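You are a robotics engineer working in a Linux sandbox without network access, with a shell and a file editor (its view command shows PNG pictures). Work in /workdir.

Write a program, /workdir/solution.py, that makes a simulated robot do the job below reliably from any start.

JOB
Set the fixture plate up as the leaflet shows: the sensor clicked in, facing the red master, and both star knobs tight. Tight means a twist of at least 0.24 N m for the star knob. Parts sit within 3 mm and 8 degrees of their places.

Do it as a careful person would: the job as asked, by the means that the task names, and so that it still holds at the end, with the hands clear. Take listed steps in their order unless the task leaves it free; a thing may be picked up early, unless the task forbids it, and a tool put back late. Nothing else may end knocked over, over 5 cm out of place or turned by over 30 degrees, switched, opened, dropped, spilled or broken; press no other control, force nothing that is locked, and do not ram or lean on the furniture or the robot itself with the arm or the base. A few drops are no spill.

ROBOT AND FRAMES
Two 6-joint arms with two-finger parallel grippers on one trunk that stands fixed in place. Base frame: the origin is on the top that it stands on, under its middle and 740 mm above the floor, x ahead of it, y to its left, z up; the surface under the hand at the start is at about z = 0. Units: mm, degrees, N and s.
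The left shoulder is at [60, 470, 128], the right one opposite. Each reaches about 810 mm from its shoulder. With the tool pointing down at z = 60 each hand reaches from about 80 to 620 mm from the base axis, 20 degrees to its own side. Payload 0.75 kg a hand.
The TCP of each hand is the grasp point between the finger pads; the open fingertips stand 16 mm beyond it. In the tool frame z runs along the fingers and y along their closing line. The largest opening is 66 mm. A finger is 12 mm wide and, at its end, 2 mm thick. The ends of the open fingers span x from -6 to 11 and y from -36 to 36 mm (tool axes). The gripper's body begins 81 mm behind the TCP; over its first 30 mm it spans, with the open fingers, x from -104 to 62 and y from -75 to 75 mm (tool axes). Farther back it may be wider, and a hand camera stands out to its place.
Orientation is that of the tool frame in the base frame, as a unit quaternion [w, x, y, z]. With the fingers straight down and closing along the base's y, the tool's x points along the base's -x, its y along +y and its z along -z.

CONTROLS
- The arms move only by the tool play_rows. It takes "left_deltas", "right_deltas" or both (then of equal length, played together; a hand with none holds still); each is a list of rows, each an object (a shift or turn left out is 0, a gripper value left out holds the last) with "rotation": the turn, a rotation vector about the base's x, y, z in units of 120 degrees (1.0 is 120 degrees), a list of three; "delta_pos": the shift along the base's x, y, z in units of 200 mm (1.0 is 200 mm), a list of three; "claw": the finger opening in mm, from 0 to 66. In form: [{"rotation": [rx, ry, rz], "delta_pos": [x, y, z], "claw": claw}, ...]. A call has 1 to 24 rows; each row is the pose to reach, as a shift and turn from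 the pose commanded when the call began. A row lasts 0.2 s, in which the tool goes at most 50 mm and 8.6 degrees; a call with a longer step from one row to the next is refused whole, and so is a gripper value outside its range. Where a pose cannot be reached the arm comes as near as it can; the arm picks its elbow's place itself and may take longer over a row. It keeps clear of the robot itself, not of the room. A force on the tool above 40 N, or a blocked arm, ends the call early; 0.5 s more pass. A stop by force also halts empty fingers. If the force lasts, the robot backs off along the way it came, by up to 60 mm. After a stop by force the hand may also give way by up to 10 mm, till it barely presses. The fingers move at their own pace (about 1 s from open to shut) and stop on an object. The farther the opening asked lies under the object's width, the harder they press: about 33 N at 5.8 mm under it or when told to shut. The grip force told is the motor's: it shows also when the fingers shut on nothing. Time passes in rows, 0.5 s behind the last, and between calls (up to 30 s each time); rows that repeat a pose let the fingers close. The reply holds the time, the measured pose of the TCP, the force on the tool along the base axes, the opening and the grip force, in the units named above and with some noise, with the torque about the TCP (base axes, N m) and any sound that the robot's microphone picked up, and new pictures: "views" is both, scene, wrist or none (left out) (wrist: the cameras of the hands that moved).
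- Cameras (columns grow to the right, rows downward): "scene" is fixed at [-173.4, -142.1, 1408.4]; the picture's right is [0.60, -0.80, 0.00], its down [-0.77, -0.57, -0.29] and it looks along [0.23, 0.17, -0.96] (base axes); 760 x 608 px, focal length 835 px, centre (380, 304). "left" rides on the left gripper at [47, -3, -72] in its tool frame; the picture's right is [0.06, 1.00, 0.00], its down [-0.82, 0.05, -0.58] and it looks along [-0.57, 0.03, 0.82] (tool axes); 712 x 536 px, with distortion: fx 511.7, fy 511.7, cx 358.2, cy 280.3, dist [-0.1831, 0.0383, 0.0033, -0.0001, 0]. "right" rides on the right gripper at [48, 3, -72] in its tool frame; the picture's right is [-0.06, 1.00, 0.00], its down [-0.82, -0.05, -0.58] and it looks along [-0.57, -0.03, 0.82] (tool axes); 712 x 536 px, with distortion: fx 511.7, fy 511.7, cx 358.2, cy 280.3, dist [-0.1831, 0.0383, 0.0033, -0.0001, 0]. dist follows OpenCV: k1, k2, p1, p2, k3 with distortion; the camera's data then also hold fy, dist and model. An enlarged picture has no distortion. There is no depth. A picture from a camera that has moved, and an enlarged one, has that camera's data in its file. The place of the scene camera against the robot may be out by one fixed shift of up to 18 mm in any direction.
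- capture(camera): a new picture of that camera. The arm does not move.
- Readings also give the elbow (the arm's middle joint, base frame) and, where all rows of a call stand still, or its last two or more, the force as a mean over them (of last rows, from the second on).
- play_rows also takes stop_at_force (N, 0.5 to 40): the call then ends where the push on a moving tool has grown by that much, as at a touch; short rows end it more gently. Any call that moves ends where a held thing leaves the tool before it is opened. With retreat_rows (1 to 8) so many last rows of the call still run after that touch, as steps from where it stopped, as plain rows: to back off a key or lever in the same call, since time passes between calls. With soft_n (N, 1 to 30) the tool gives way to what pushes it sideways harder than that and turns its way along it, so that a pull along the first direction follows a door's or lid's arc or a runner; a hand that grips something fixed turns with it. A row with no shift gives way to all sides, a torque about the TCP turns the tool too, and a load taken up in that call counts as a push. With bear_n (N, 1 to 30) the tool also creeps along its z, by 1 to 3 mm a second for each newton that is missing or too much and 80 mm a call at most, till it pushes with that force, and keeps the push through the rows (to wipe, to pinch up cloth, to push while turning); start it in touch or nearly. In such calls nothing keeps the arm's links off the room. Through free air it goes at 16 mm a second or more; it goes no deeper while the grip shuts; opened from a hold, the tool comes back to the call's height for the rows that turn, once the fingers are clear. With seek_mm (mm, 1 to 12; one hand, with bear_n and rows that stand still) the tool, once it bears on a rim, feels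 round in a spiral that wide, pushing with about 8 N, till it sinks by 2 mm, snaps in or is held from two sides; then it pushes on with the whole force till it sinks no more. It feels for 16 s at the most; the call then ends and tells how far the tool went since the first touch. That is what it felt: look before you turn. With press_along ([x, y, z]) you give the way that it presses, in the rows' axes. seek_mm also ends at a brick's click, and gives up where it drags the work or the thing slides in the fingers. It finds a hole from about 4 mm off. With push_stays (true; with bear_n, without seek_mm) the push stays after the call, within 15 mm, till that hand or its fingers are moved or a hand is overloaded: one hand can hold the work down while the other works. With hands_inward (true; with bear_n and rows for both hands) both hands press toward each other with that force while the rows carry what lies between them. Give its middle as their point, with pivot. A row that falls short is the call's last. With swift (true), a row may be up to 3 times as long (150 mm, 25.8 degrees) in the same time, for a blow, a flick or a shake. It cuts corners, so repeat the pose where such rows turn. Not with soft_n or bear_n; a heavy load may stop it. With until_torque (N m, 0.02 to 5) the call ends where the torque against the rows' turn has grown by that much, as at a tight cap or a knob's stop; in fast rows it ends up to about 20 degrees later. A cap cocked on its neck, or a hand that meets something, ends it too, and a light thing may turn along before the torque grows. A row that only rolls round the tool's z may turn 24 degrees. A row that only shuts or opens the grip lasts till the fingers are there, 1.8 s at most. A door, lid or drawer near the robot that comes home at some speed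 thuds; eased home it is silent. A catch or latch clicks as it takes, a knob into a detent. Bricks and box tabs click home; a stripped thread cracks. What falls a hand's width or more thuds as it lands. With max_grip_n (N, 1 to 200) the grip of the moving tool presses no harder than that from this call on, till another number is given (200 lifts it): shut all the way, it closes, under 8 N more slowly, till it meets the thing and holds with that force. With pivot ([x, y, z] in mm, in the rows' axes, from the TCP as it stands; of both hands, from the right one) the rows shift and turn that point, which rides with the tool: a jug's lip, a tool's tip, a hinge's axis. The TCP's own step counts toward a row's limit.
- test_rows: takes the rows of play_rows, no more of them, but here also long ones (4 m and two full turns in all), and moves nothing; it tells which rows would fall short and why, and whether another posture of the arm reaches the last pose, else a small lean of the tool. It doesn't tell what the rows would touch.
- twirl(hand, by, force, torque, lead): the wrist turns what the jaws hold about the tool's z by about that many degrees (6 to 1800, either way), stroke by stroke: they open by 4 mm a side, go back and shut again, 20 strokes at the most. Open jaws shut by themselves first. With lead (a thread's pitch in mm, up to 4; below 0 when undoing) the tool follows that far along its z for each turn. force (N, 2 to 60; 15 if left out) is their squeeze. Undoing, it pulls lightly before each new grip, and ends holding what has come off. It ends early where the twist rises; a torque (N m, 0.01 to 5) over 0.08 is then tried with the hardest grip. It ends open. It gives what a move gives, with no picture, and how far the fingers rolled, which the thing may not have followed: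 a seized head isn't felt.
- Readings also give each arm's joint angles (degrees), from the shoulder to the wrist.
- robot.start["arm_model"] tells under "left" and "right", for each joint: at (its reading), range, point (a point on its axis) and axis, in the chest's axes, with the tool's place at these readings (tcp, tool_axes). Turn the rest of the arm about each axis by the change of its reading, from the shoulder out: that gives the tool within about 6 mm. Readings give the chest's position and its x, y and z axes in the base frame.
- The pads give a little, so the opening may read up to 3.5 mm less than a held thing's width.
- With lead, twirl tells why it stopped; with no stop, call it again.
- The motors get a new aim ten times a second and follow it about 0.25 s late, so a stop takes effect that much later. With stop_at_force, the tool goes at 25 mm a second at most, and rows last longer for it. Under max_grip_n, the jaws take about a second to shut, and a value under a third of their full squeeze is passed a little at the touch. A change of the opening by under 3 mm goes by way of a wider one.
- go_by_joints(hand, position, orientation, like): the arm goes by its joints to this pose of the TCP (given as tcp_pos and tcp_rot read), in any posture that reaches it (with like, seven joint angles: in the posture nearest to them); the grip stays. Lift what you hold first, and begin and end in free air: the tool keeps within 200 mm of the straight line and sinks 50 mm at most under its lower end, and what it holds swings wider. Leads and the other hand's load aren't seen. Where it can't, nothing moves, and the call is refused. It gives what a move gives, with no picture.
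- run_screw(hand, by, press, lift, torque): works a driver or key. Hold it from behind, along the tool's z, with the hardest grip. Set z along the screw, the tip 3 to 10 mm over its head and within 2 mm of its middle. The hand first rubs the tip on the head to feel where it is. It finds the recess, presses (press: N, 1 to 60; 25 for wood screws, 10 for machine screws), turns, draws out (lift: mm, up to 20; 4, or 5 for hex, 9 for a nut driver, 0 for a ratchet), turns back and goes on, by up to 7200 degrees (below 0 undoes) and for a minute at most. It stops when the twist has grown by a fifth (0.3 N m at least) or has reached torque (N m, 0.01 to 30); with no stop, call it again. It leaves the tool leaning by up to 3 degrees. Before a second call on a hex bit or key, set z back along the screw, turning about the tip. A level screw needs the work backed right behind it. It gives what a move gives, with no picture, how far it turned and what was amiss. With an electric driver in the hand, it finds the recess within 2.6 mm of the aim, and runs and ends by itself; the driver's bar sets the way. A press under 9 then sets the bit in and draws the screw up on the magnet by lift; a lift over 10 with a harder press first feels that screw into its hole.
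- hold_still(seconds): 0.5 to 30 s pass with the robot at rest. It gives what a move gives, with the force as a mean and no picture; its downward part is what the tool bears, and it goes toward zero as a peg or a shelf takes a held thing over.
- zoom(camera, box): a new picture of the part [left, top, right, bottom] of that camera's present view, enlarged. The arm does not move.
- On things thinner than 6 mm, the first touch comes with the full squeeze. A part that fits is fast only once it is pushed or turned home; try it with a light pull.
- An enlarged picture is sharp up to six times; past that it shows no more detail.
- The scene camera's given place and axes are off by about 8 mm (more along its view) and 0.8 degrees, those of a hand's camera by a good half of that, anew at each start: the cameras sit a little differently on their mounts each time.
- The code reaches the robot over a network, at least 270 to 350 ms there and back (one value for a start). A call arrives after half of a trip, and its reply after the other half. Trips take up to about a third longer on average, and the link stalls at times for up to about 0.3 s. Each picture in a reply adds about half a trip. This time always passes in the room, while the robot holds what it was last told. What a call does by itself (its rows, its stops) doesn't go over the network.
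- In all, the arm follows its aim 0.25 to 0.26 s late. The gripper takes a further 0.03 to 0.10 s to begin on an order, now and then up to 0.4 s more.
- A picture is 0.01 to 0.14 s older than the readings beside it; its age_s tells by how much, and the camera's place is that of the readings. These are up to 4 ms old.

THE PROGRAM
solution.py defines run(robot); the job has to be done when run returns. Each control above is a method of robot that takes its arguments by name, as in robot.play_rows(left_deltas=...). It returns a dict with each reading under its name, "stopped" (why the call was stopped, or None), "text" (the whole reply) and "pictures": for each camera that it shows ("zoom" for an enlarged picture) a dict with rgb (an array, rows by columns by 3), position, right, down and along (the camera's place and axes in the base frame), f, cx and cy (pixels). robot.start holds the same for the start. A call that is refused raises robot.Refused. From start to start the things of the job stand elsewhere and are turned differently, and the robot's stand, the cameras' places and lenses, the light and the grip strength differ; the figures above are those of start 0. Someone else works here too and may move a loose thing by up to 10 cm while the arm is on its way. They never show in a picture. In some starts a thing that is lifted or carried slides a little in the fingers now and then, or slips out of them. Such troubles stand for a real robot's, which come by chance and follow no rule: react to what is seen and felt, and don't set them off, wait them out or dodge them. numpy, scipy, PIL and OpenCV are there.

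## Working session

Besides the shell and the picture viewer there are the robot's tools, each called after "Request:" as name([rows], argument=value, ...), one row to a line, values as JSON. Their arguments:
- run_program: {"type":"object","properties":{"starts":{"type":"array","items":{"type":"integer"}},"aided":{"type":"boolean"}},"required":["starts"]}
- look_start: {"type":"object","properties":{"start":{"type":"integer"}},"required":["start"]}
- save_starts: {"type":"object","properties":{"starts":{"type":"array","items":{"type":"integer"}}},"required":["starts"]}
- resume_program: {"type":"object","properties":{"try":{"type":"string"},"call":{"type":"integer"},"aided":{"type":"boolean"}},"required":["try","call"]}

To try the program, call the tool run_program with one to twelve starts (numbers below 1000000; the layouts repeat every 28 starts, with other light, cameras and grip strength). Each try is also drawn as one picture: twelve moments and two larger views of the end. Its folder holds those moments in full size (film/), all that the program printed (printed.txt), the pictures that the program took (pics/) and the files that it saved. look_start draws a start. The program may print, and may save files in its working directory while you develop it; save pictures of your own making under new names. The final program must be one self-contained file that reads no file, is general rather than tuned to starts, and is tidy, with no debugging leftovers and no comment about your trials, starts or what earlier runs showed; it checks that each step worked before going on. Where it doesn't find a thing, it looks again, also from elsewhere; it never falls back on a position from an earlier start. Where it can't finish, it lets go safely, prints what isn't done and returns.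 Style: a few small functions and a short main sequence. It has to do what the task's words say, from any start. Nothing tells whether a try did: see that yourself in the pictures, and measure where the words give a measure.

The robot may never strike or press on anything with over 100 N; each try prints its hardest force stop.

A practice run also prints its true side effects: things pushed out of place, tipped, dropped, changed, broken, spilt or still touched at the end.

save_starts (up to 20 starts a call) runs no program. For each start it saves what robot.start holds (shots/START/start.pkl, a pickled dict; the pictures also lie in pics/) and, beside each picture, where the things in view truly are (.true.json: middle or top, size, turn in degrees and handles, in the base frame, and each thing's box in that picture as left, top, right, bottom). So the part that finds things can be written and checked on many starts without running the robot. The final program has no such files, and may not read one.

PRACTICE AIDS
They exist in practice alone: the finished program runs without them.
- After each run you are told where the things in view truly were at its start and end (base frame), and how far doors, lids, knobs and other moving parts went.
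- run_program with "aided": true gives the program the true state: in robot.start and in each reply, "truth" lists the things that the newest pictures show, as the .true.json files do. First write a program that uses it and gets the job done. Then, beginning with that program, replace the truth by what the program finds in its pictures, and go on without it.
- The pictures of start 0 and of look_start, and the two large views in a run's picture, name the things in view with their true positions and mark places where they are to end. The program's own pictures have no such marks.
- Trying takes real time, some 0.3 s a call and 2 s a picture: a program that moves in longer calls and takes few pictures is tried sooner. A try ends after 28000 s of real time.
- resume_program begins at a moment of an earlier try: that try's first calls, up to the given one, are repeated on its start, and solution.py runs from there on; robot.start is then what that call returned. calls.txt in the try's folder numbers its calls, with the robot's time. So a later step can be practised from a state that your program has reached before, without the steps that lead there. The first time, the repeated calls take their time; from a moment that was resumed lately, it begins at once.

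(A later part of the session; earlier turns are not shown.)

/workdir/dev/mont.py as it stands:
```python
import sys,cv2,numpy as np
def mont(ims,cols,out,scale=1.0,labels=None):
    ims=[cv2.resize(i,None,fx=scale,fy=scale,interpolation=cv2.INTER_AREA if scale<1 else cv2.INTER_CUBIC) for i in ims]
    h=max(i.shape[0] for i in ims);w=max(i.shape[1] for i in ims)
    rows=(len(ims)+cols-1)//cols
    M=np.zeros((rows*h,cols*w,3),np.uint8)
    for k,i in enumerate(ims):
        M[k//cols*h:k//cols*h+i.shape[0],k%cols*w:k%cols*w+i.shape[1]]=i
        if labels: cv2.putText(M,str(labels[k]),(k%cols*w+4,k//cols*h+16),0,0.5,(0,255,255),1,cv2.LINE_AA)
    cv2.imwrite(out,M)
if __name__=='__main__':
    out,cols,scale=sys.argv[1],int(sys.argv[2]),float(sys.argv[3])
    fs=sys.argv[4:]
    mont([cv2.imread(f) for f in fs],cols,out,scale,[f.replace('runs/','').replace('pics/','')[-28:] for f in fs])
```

View /workdir/tmp/b.png

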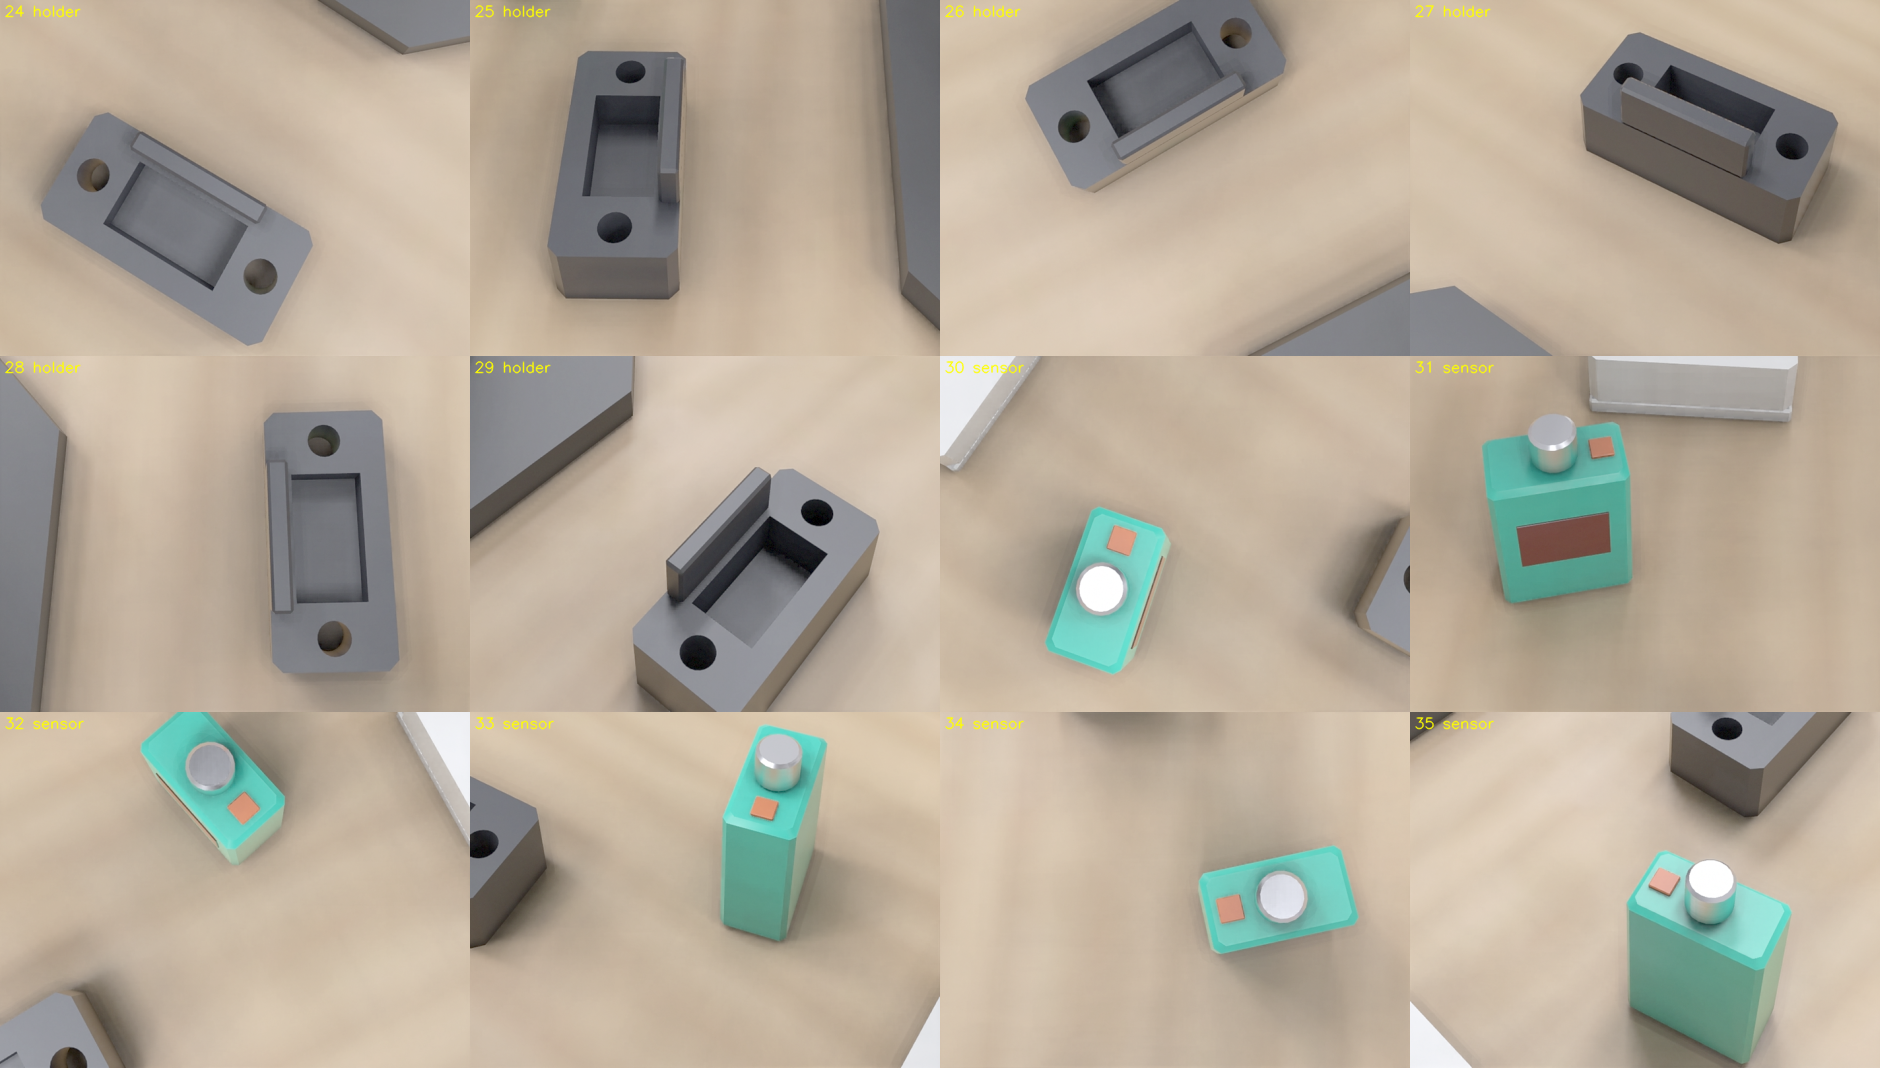

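View /workdir/tmp/c.png

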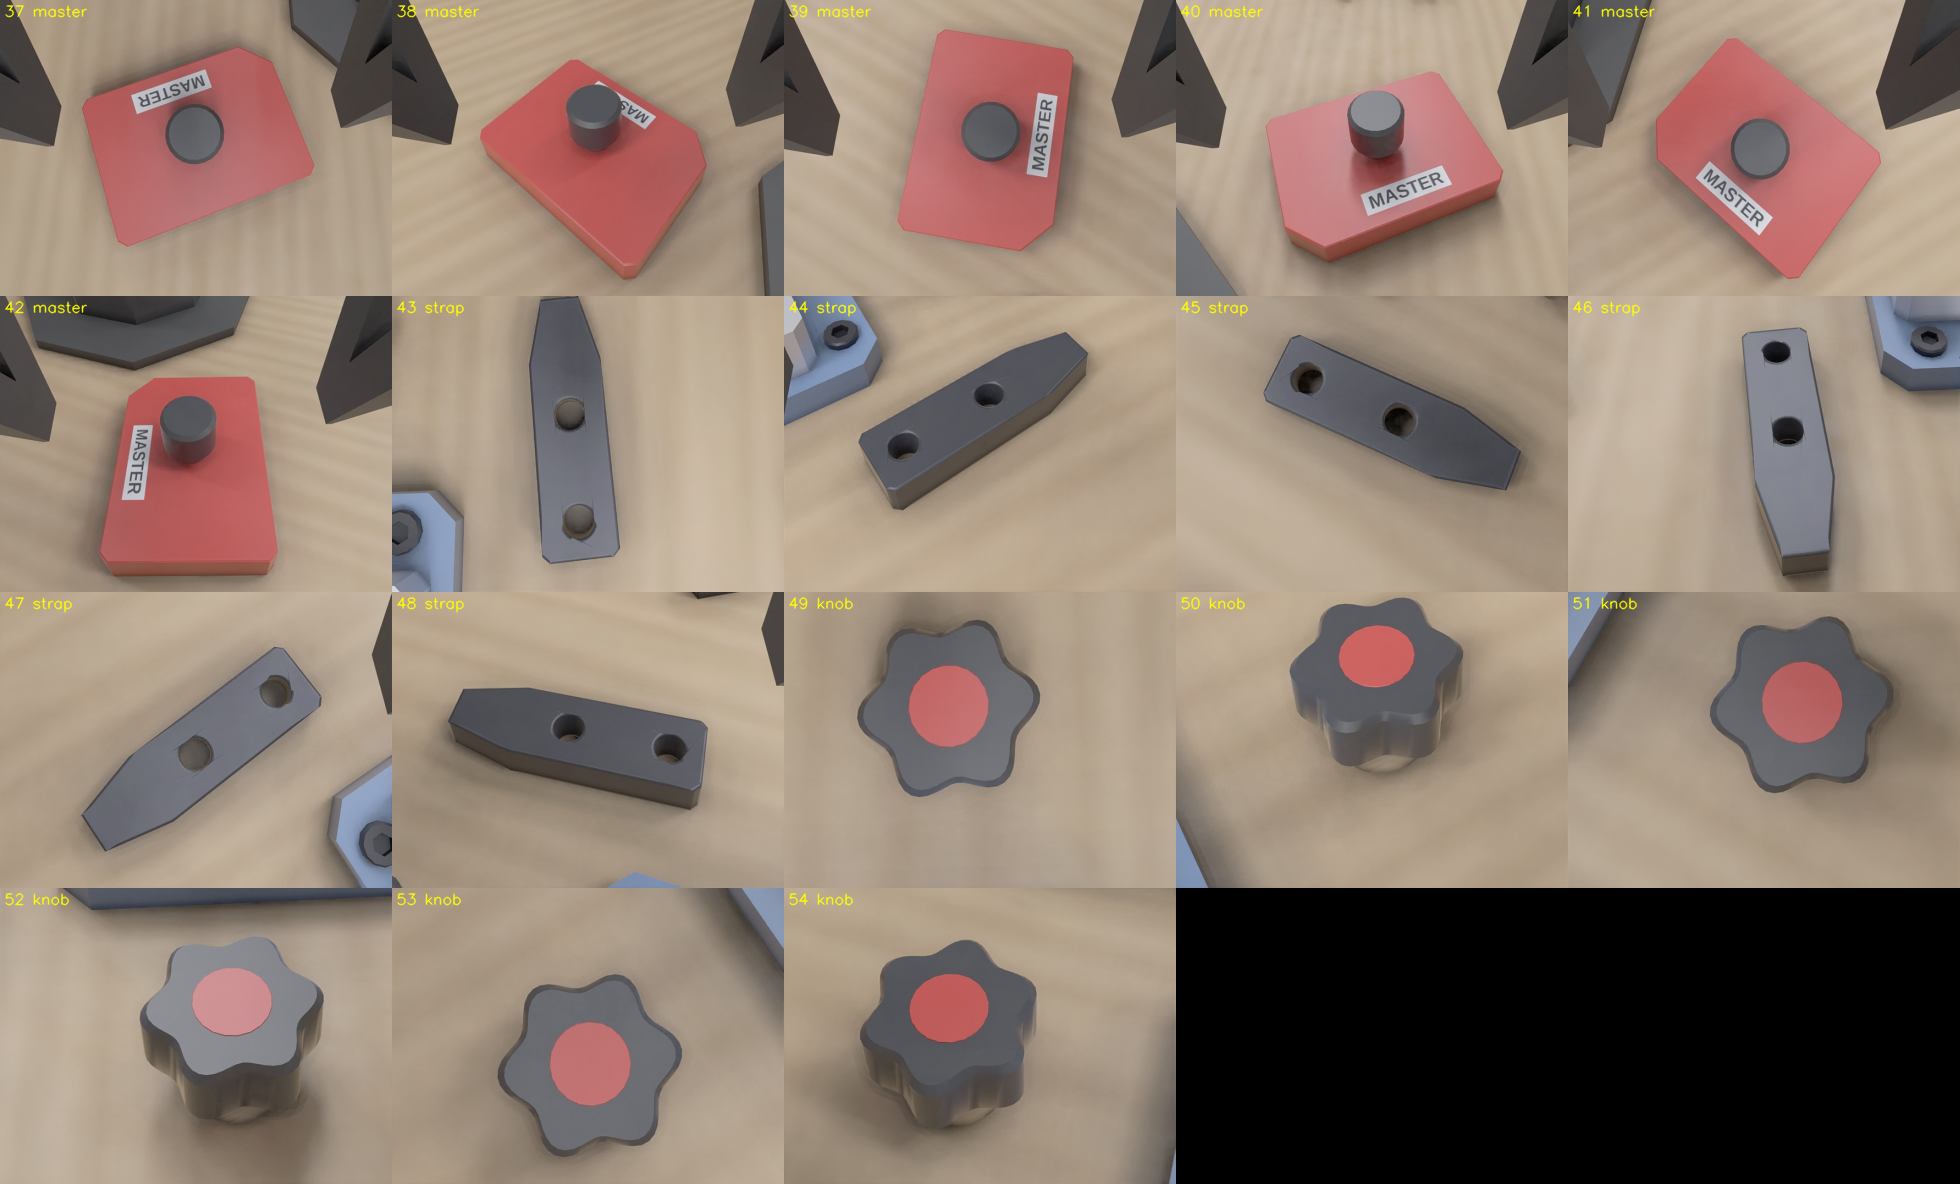

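View /workdir/tmp/a.png

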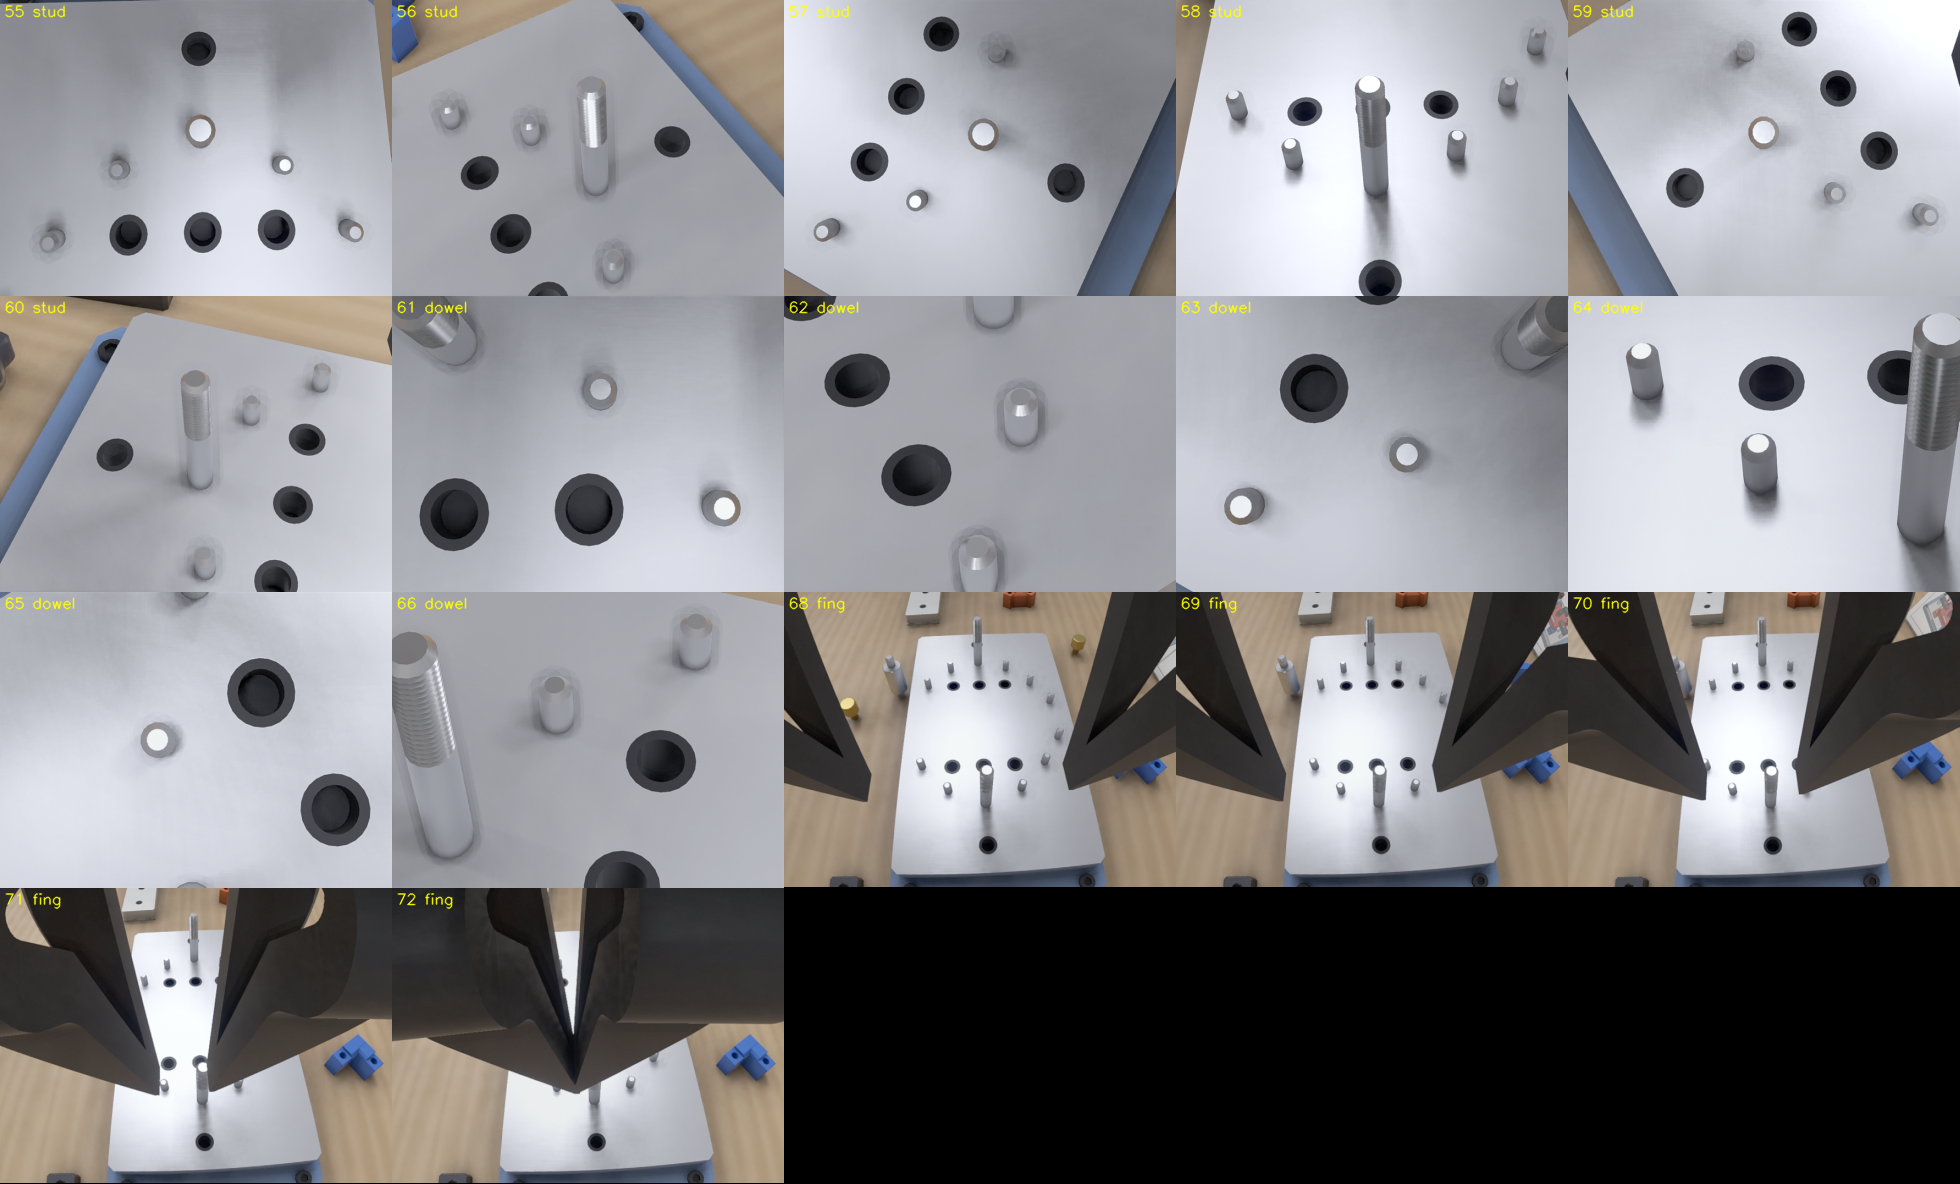

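```bash
cd /workdir; ls; ls src dev runs tmp | head -150; cat src/a_core.py; cat src/b_kin.py
```

```text
dev
pics
runs
shots
solution.py
src
start0
tmp
dev:
base0.py
base1.py
cal1.py
cal2.py
cal3.py
cal4.py
cal5.py
kin0.py
mont.py
photo.py
show.py
tab.py

runs:
002_start1
003_start1
005_start0
005_start10
005_start11
005_start12
005_start2
005_start3
005_start4
005_start5
005_start6
005_start7
005_start8
005_start9
006_start1
007_start0
007_start11
008_start11
009_start11
010_start0

src:
a_core.py
b_kin.py

tmp:
007_start0.pkl
007_start11.pkl
a.png
b.png
c.png
top00.png
top01.png
top02.png
top03.png
top04.png
top05.png
top06.png
top07.png
top08.png
top09.png
top10.png
top11.png
top12.png
top13.png
top14.png
top15.png
top16.png
top17.png
top18.png
top19.png
"""Sets up the housing fixture plate as its leaflet shows.

Lengths are in mm and angles in degrees. A pose is a 4 x 4 matrix in the base frame.
"""
import itertools
from dataclasses import dataclass, field

import cv2
import numpy as np
from scipy.ndimage import gaussian_filter1d, map_coordinates
from scipy.optimize import least_squares
from scipy.spatial import ConvexHull
from scipy.spatial.transform import Rotation

UP = np.array([0.0, 0.0, 1.0])
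HANDS = ("left", "right")


class Trouble(Exception):
    """A step did not work; the message says what was seen or felt."""


# ---------------------------------------------------------------- poses

def shift(x=0.0, y=0.0, z=0.0):
    x, y, z = np.broadcast_arrays(x, y, z)
    out = np.tile(np.eye(4), x.shape + (1, 1))
    out[..., :3, 3] = np.stack([x, y, z], -1)
    return out


def turn(axis, degrees):
    i, j = {"x": (1, 2), "y": (2, 0), "z": (0, 1)}[axis]
    angle = np.radians(degrees)
    out = np.tile(np.eye(4), np.shape(angle) + (1, 1))
    out[..., i, i] = out[..., j, j] = np.cos(angle)
    out[..., j, i], out[..., i, j] = np.sin(angle), -np.sin(angle)
    return out


def pose(position, rotation_vector=(0, 0, 0)):
    out = shift(*position)
    out[:3, :3] = Rotation.from_rotvec(rotation_vector, degrees=True).as_matrix()
    return out


def inverse(frame):
    return np.linalg.inv(frame)


def apply(frame, points):
    return points @ np.swapaxes(frame[..., :3, :3], -1, -2) + (
        frame[..., None, :3, 3] if frame.ndim > 2 else frame[:3, 3])


def norm(vectors):
    return np.linalg.norm(vectors, axis=-1)


def unit(vectors):
    return vectors / (norm(vectors)[..., None] + 1e-12)


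def difference(goal, frame):
    """The shift and the turn, in base axes, that take frame to goal."""
    spin = Rotation.from_matrix(goal[:3, :3] @ frame[:3, :3].T).as_rotvec(degrees=True)
    return goal[:3, 3] - frame[:3, 3], spin


def moved(frame, by=(0, 0, 0), spin=(0, 0, 0)):
    """The frame shifted and turned about its own origin, in base axes."""
    out = pose(frame[:3, 3] + by, spin)
    out[:3, :3] = out[:3, :3] @ frame[:3, :3]
    return out


def raised(frame, height):
    return shift(z=height) @ frame


def wrap(angle, period=360.0):
    return (angle + period / 2) % period - period / 2


def heading(frame):
    return np.degrees(np.arctan2(frame[..., 1, 0], frame[..., 0, 0]))


def lean(frame):
    """The angle between the frame's z and the vertical."""
    return np.degrees(np.arccos(np.clip(frame[..., 2, 2], -1, 1)))


TOOL_DOWN = turn("y", 180)


# ---------------------------------------------------------------- kinematics

UPPER_ARM, FOREARM, WRIST_TO_TCP = np.array([59.55, 300.0]), 300.0, 199.8
JOINT_LOW = np.array([-170, -100, 17, -165, 12, -170])
JOINT_HIGH = np.array([170, 67, 174, 165, 122, 170])
# Spread of an arm's errors: joint zeros, camera shift, camera turn, foot shift, links, skew of axes.
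ERROR_SPREAD = np.r_[1.5, 1, 1, 3, 3, 3, [4] * 3, [0.45] * 3, [2] * 3, [0.7] * 2, [0.1] * 4]
NO_ERRORS = np.zeros(len(ERROR_SPREAD))


def chain(shoulder, joints, errors=NO_ERRORS):
    """The frames of the elbow, the wrist and the tool at these joint angles."""
    q = np.moveaxis(joints + errors[:6], -1, 0)
    foot, links, skew = errors[12:15], errors[15:17], errors[17:21]
    elbow = (shift(*(shoulder + foot)) @ turn("z", q[0]) @ turn("x", skew[0]) @ turn("y", q[1])
             @ shift(UPPER_ARM[0], 0, UPPER_ARM[1] + links[0]))
    wrist = elbow @ turn("x", skew[1]) @ turn("y", q[2]) @ shift(z=FOREARM + links[1])
    tool = (wrist @ turn("z", q[3]) @ turn("x", skew[2]) @ turn("y", q[4]) @ turn("x", skew[3])
            @ turn("z", q[5]) @ shift(z=WRIST_TO_TCP))
    return elbow, wrist, tool


def solve_joints(shoulder, tool):
    """The joint angles, elbow up, of an arm without errors. Too far a pose gives a straight arm."""
    wrist = tool[..., :3, 3] - WRIST_TO_TCP * tool[..., :3, 2] - shoulder
    out, upper = norm(wrist[..., :2]), norm(UPPER_ARM)
    crank = np.arctan2(*UPPER_ARM)
    bend = np.arccos(np.clip((norm(wrist) ** 2 - upper ** 2 - FOREARM ** 2) / (2 * upper * FOREARM), -1, 1))
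    rise = np.arctan2(out, wrist[..., 2]) - np.arctan2(FOREARM * np.sin(bend), upper + FOREARM * np.cos(bend))
    q1, q2, q3 = np.degrees([np.arctan2(wrist[..., 1], wrist[..., 0]), rise - crank, bend + crank])
    rest = turn("y", -q2 - q3) @ turn("z", -q1) @ tool
    q4, q5, q6 = np.degrees([np.arctan2(rest[..., 1, 2], rest[..., 0, 2]),
                             np.arccos(np.clip(rest[..., 2, 2], -1, 1)),
                             np.arctan2(rest[..., 2, 1], -rest[..., 2, 0])])
    return np.stack([q1, q2, q3, q4, q5, q6], -1)


def joint_room(joints):
    """How many degrees the nearest joint is from its limit."""
    return np.minimum(joints - JOINT_LOW, JOINT_HIGH - joints).min(-1)


def read_pose(reply, hand):
    w, x, y, z = reply[hand + "_tcp_rot"]
    return pose(reply[hand + "_tcp_pos"], Rotation.from_quat([x, y, z, w]).as_rotvec(degrees=True))


def camera_pose(picture):
    axes = Rotation.from_matrix(np.array([picture["right"], picture["down"], picture["along"]]).T)
    return pose(picture["position"], axes.as_rotvec(degrees=True))
```

```bash
cd /workdir; cat dev/photo.py; cat dev/cal1.py; cat dev/cal5.py; cat dev/show.py
```

```text
import pickle
LOG=[]
HOLES=np.array([[0,102,0],[24,42,0],[0,42,0],[-24,42,0],[24,-42,0],[0,-42,0],[-24,-42,0],[0,-102,0.]])
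class A0:
    def __init__(s,robot,h,err):
        s.robot,s.h=robot,h;s.sh=np.array([60,470 if h=='left' else -470,128.]);s.err=np.r_[err,np.zeros(9)]
        s.aim=read_pose(robot.start,h);s.aim[:3,:3]=TOOL_DOWN[:3,:3];s.now=read_pose(robot.start,h);s.mount=inverse(s.now)@camera_pose(robot.start['pictures'][h])@pose([0,0,0])
    def q(s,T):
        G=T
        for i in range(4):
            q=solve_joints(s.sh,G);G=T@inverse(chain(s.sh,q,s.err)[2])@G
        return q
    def true(s): return chain(s.sh,solve_joints(s.sh,s.now),s.err)[2]
    def go(s,T,claw=None,hold=0,tag=None,**kw):
        q0,q1=solve_joints(s.sh,s.aim),s.q(T)
        if joint_room(q1)<0: print('unreach',tag,q1.round());return
        for n in range(1,200):
            P=chain(s.sh,np.linspace(q0,q1,n+1))[2]
            D=[difference(a,b) for a,b in zip(P,P[1:])]
            if all(norm(a)<48 and norm(b)<8.4 for a,b in D):break
        P=list(P[1:])+[P[-1]]*hold
        while P:
            part,P=P[:20],P[20:]
            rows=[dict(delta_pos=list(a/200),rotation=list(b/120),**({} if claw is None else {'claw':claw})) for a,b in (difference(x,s.aim) for x in part)]
            r=s.robot.play_rows(**{s.h+'_deltas':rows},**({} if P else kw));s.aim=part[-1];s.now=read_pose(r,s.h)
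        if r['stopped']:print(tag,r['stopped'])
        LOG.append(dict(tag=tag,h=s.h,r=r));return r
    def viewpose(s,T,yaw,dist,tilt=0,roll=0,up=.22):
        R=turn('z',yaw)@turn('y',tilt)@turn('x',roll)@TOOL_DOWN
        al=unit(np.array([-.574,0,.818])+np.array([.82,0,.58])*up)
        return shift(*T)@R@shift(*-(np.array([47,0,-72.])+al*dist))
    def view(s,T,yaw,dist,tilt=0,roll=0,tag=None,zoom=0,up=.22):
        r=s.go(s.viewpose(T,yaw,dist,tilt,roll,up),hold=1,views='none' if zoom else 'wrist',tag=tag)
        if r and zoom:
            C=s.true()@pose(s.err[6:9],s.err[9:12])@s.mount;v=apply(inverse(C),np.array(T,float));u=v[:2]/v[2]*511+[358,280];k=zoom*511/v[2]
            z=s.robot.zoom(camera=s.h,box=[int(max(0,u[0]-k*1.33)),int(max(0,u[1]-k)),int(min(712,u[0]+k*1.33)),int(min(536,u[1]+k))])
            r['pictures']={s.h:z['pictures']['zoom']}
import sys;sys.path.insert(0,'dev')
from base1 import *
import cv2,itertools
from scipy.ndimage import map_coordinates
from scipy.optimize import least_squares
HOLES=np.array([[0,102,0],[24,42,0],[0,42,0],[-24,42,0],[24,-42,0],[0,-42,0],[-24,-42,0],[0,-102,0.]])
def K(c): return np.array([[c['f'],0,c['cx']],[0,c['f'],c['cy']],[0,0,1.]])
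def camR(c): return Rot.from_matrix(np.array([c['right'],c['down'],c['along']]).T).as_matrix()
def undist(c,uv): return cv2.undistortPointsIter(np.array(uv,float).reshape(-1,1,2),K(c),np.array(c.get('dist',np.zeros(5))),None,None,(3,30,1e-9)).reshape(-1,2)
def blobs(c):
    g=cv2.cvtColor(c['rgb'],cv2.COLOR_RGB2GRAY).astype('f4')
    bg=cv2.morphologyEx(g,cv2.MORPH_CLOSE,cv2.getStructuringElement(cv2.MORPH_ELLIPSE,(61,61)))
    m=((g<0.45*bg)&(bg>70)).astype('u1')
    out=[]
    for k in cv2.findContours(m,cv2.RETR_EXTERNAL,cv2.CHAIN_APPROX_NONE)[0]:
        if len(k)<25 or len(k)>200:continue
        (x,y),(a,b),an=cv2.fitEllipse(k)
        if a<3 or abs(cv2.contourArea(k)/(np.pi*a*b/4)-1)>.05 or a<.5*b:continue
        t=np.linspace(0,2*np.pi,48,endpoint=False);R=cv2.getRotationMatrix2D((0,0),-an,1)[:,:2]
        P=(R@np.array([a/2*np.cos(t),b/2*np.sin(t)])).T;N=P/np.linalg.norm(P,axis=1)[:,None];P=P+[x,y]
        s=np.linspace(-3,4,29);S=P[:,None]+N[:,None]*s[None,:,None]
        if S.min()<0 or S[...,0].max()>711 or S[...,1].max()>535:continue
        v=map_coordinates(g,[S[...,1],S[...,0]],order=1)
        lo,hi=v[:,:3].mean(1),v[:,-3:].mean(1)
        if (hi<1.6*lo).any():continue
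        e=s[-1]-((v-lo[:,None])/(hi-lo)[:,None]).sum(1)*.25+.125
        out.append(undist(c,P+N*e[:,None]+.5))
    return out
def onplane(pos,R,n,z):
    d=np.c_[n,np.ones(len(n))]@R.T;return pos+d*((z-pos[2])/d[:,2])[:,None]
def match(c,C):
    B=blobs(c);R=camR(c)
    if len(B)<4:return None
    P=onplane(c['position'],R,np.array([b.mean(0) for b in B]),C[2])[:,:2]-C[:2]
    z=P[:,0]+1j*P[:,1];h=HOLES[:,0]+1j*HOLES[:,1];best=(0,)
    for i,j in itertools.permutations(range(len(B)),2):
        for k,l in itertools.combinations(range(8),2):
            s=(h[k]-h[l])/(z[i]-z[j])
            if abs(s-1)>.25:continue
            t=h[k]-s*z[i]
            if abs(t)>45:continue
            D=np.abs((s*z+t)[:,None]-h);m=D.min(1)<6
            sc=(1-D.min(1)[m]/12).sum()
            if sc>best[0]:best=(sc,m,D.argmin(1))
    if best[0]<4:return None
    return [(k,b) for k,b,m in zip(best[2],B,best[1]) if m]
def pose(c,M,C,rad=6.5,holes=HOLES):
    R0=camR(c)
    def res(x):
        R=Rot.from_rotvec(x[3:6]).as_matrix()@R0
        return np.concatenate([np.linalg.norm(onplane(c['position']+x[:3],R,b,C[2])-C-holes[k],axis=1)-x[6] for k,b in M])
    r=least_squares(res,np.r_[np.zeros(6),rad],x_scale=[1,1,1,.005,.005,.005,1],loss='soft_l1',f_scale=.1)
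    return r.x,np.sqrt(np.mean(r.fun**2))
if __name__=='__main__':
  for run,C in(('007_start0',np.array([315,25,25.])),('007_start11',np.array([260,120,25.]))):
    out=[]
    for e in pickle.load(open(f'runs/{run}/log.pkl','rb')):
        if e['tag']!='plate':continue
        c=e['r']['pictures'][e['h']];M=match(c,C)
        if not M:continue
        x,rms=pose(c,M,C)
        c={k:v for k,v in c.items() if k!='rgb'};e['r']={k:v for k,v in e['r'].items() if k!='pictures'}
        out.append((e,c,M,x))
        if len(out)%6==0:print(e['h'],len(M),x[:3],np.degrees(x[3:6]),x[6].round(2),rms.round(3))
    print(len(out));pickle.dump((C,out),open(f'tmp/{run}.pkl','wb'))
import sys;sys.path.insert(0,'dev')
exec(open('dev/cal4.py').read().split("  for name,use in")[0].replace("for run in('007_start0','007_start11'):","def getobs(run):")+"  return C,mount,obs\n")
G={'off':[3]*6,'mp':[4]*3,'mr':[.45]*3,'comp':[0,.2,.3,1,1,0],'base':[3,3,3],'tilt':[.5,.5],'len':[2,2,2,2],'gain':[.01]*6,'skew':[.3]*4,'sin':[.5]*12,'g':[0,0,0,.5,.5,0]}
def fit(run,use,z=None):
    C,mount,obs=DATA[run]
    keys=['off','mp','mr']+use;pri1=np.concatenate([G[k] for k in keys])+1e-9;n1=len(pri1)
    pri=np.r_[30,30,10 if z is None else 1e-6,2,pri1,pri1];C=C.copy()
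    if z:C[2]=z
    def unpack(y):
        d={k:np.zeros(len(v)) for k,v in G.items()};i=0
        for k in keys:d[k]=y[i:i+len(G[k])];i+=len(G[k])
        return d
    def res(x):
        x=x*pri;H=HOLES@Rz(x[3]).T+C+x[:3];r=[]
        for j,h in enumerate(('left','right')):
            d=unpack(x[4+n1*j:4+n1*(j+1)]);o=obs[h];g=o[:,6:12];q=o[:,:6]
            q=q+d['off']+d['comp']*g+d['gain']*q+d['sin'][:6]*np.sin(np.radians(q))+d['sin'][6:]*np.cos(np.radians(q))+d['g']*np.tanh(g/.05)
            R2=Rx(d['tilt'][0])@Ry(d['tilt'][1])@rz(q[:,0])@Rx(d['skew'][0])@ry(q[:,1]);R3=R2@Rx(d['skew'][1])@ry(q[:,2]);R=R3@rz(q[:,3])@Rx(d['skew'][2])@ry(q[:,4])@Rx(d['skew'][3])@rz(q[:,5])
            l=d['len'];p=SH[h]+d['base']+R2@[59.55,l[2],300+l[0]]+R3@[l[3],0,300.+l[1]]+R@[0,0,199.8]
            p=p+R@(mount[h][0]+d['mp']);R=R@Rot.from_rotvec(d['mr'],degrees=True).as_matrix()@mount[h][1]
            v=np.einsum('nji,nj->ni',R,H[o[:,18].astype(int)]-p);n=v[:,:2]/v[:,2:]
            r.append(((n-o[:,19:21])*511/.4).ravel())
        return np.r_[np.concatenate(r),x/pri]
    r=least_squares(res,np.zeros(len(pri)),method='lm');x=r.x*pri
    print(run,use,'plate',C+x[:3],x[3].round(2),'cost',round(r.cost),'rms px',(np.sqrt(np.mean(r.fun[:-len(pri)]**2))*.4).round(3),*[ '| '+' '.join(str(unpack(x[4+n1*j:4+n1*(j+1)])[k]) for k in use) for j in(0,1)])
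DATA={r:getobs(r) for r in('007_start0','007_start11')}
for run in DATA:
    for use in([],['comp'],['base'],['tilt'],['len'],['gain'],['skew'],['g'],['comp','base'],['comp','len'],['comp','tilt']):fit(run,use)
import sys,pickle;sys.path.insert(0,'dev')
from mont import *
L=pickle.load(open(sys.argv[1],'rb'));tags=sys.argv[2].split(',');g=float(sys.argv[3]);sc=float(sys.argv[4]);cols=int(sys.argv[5])
ims=[];lab=[]
for i,e in enumerate(L):
    if e['tag'] in tags:
        im=e['r']['pictures'][e['h']]['rgb'][::-1,::-1,::-1];ims.append((255*(im/255.)**g).astype('u1'));lab.append(f"{i} {e['tag']}")
mont(ims,cols,'tmp/a.png',sc,lab)
```

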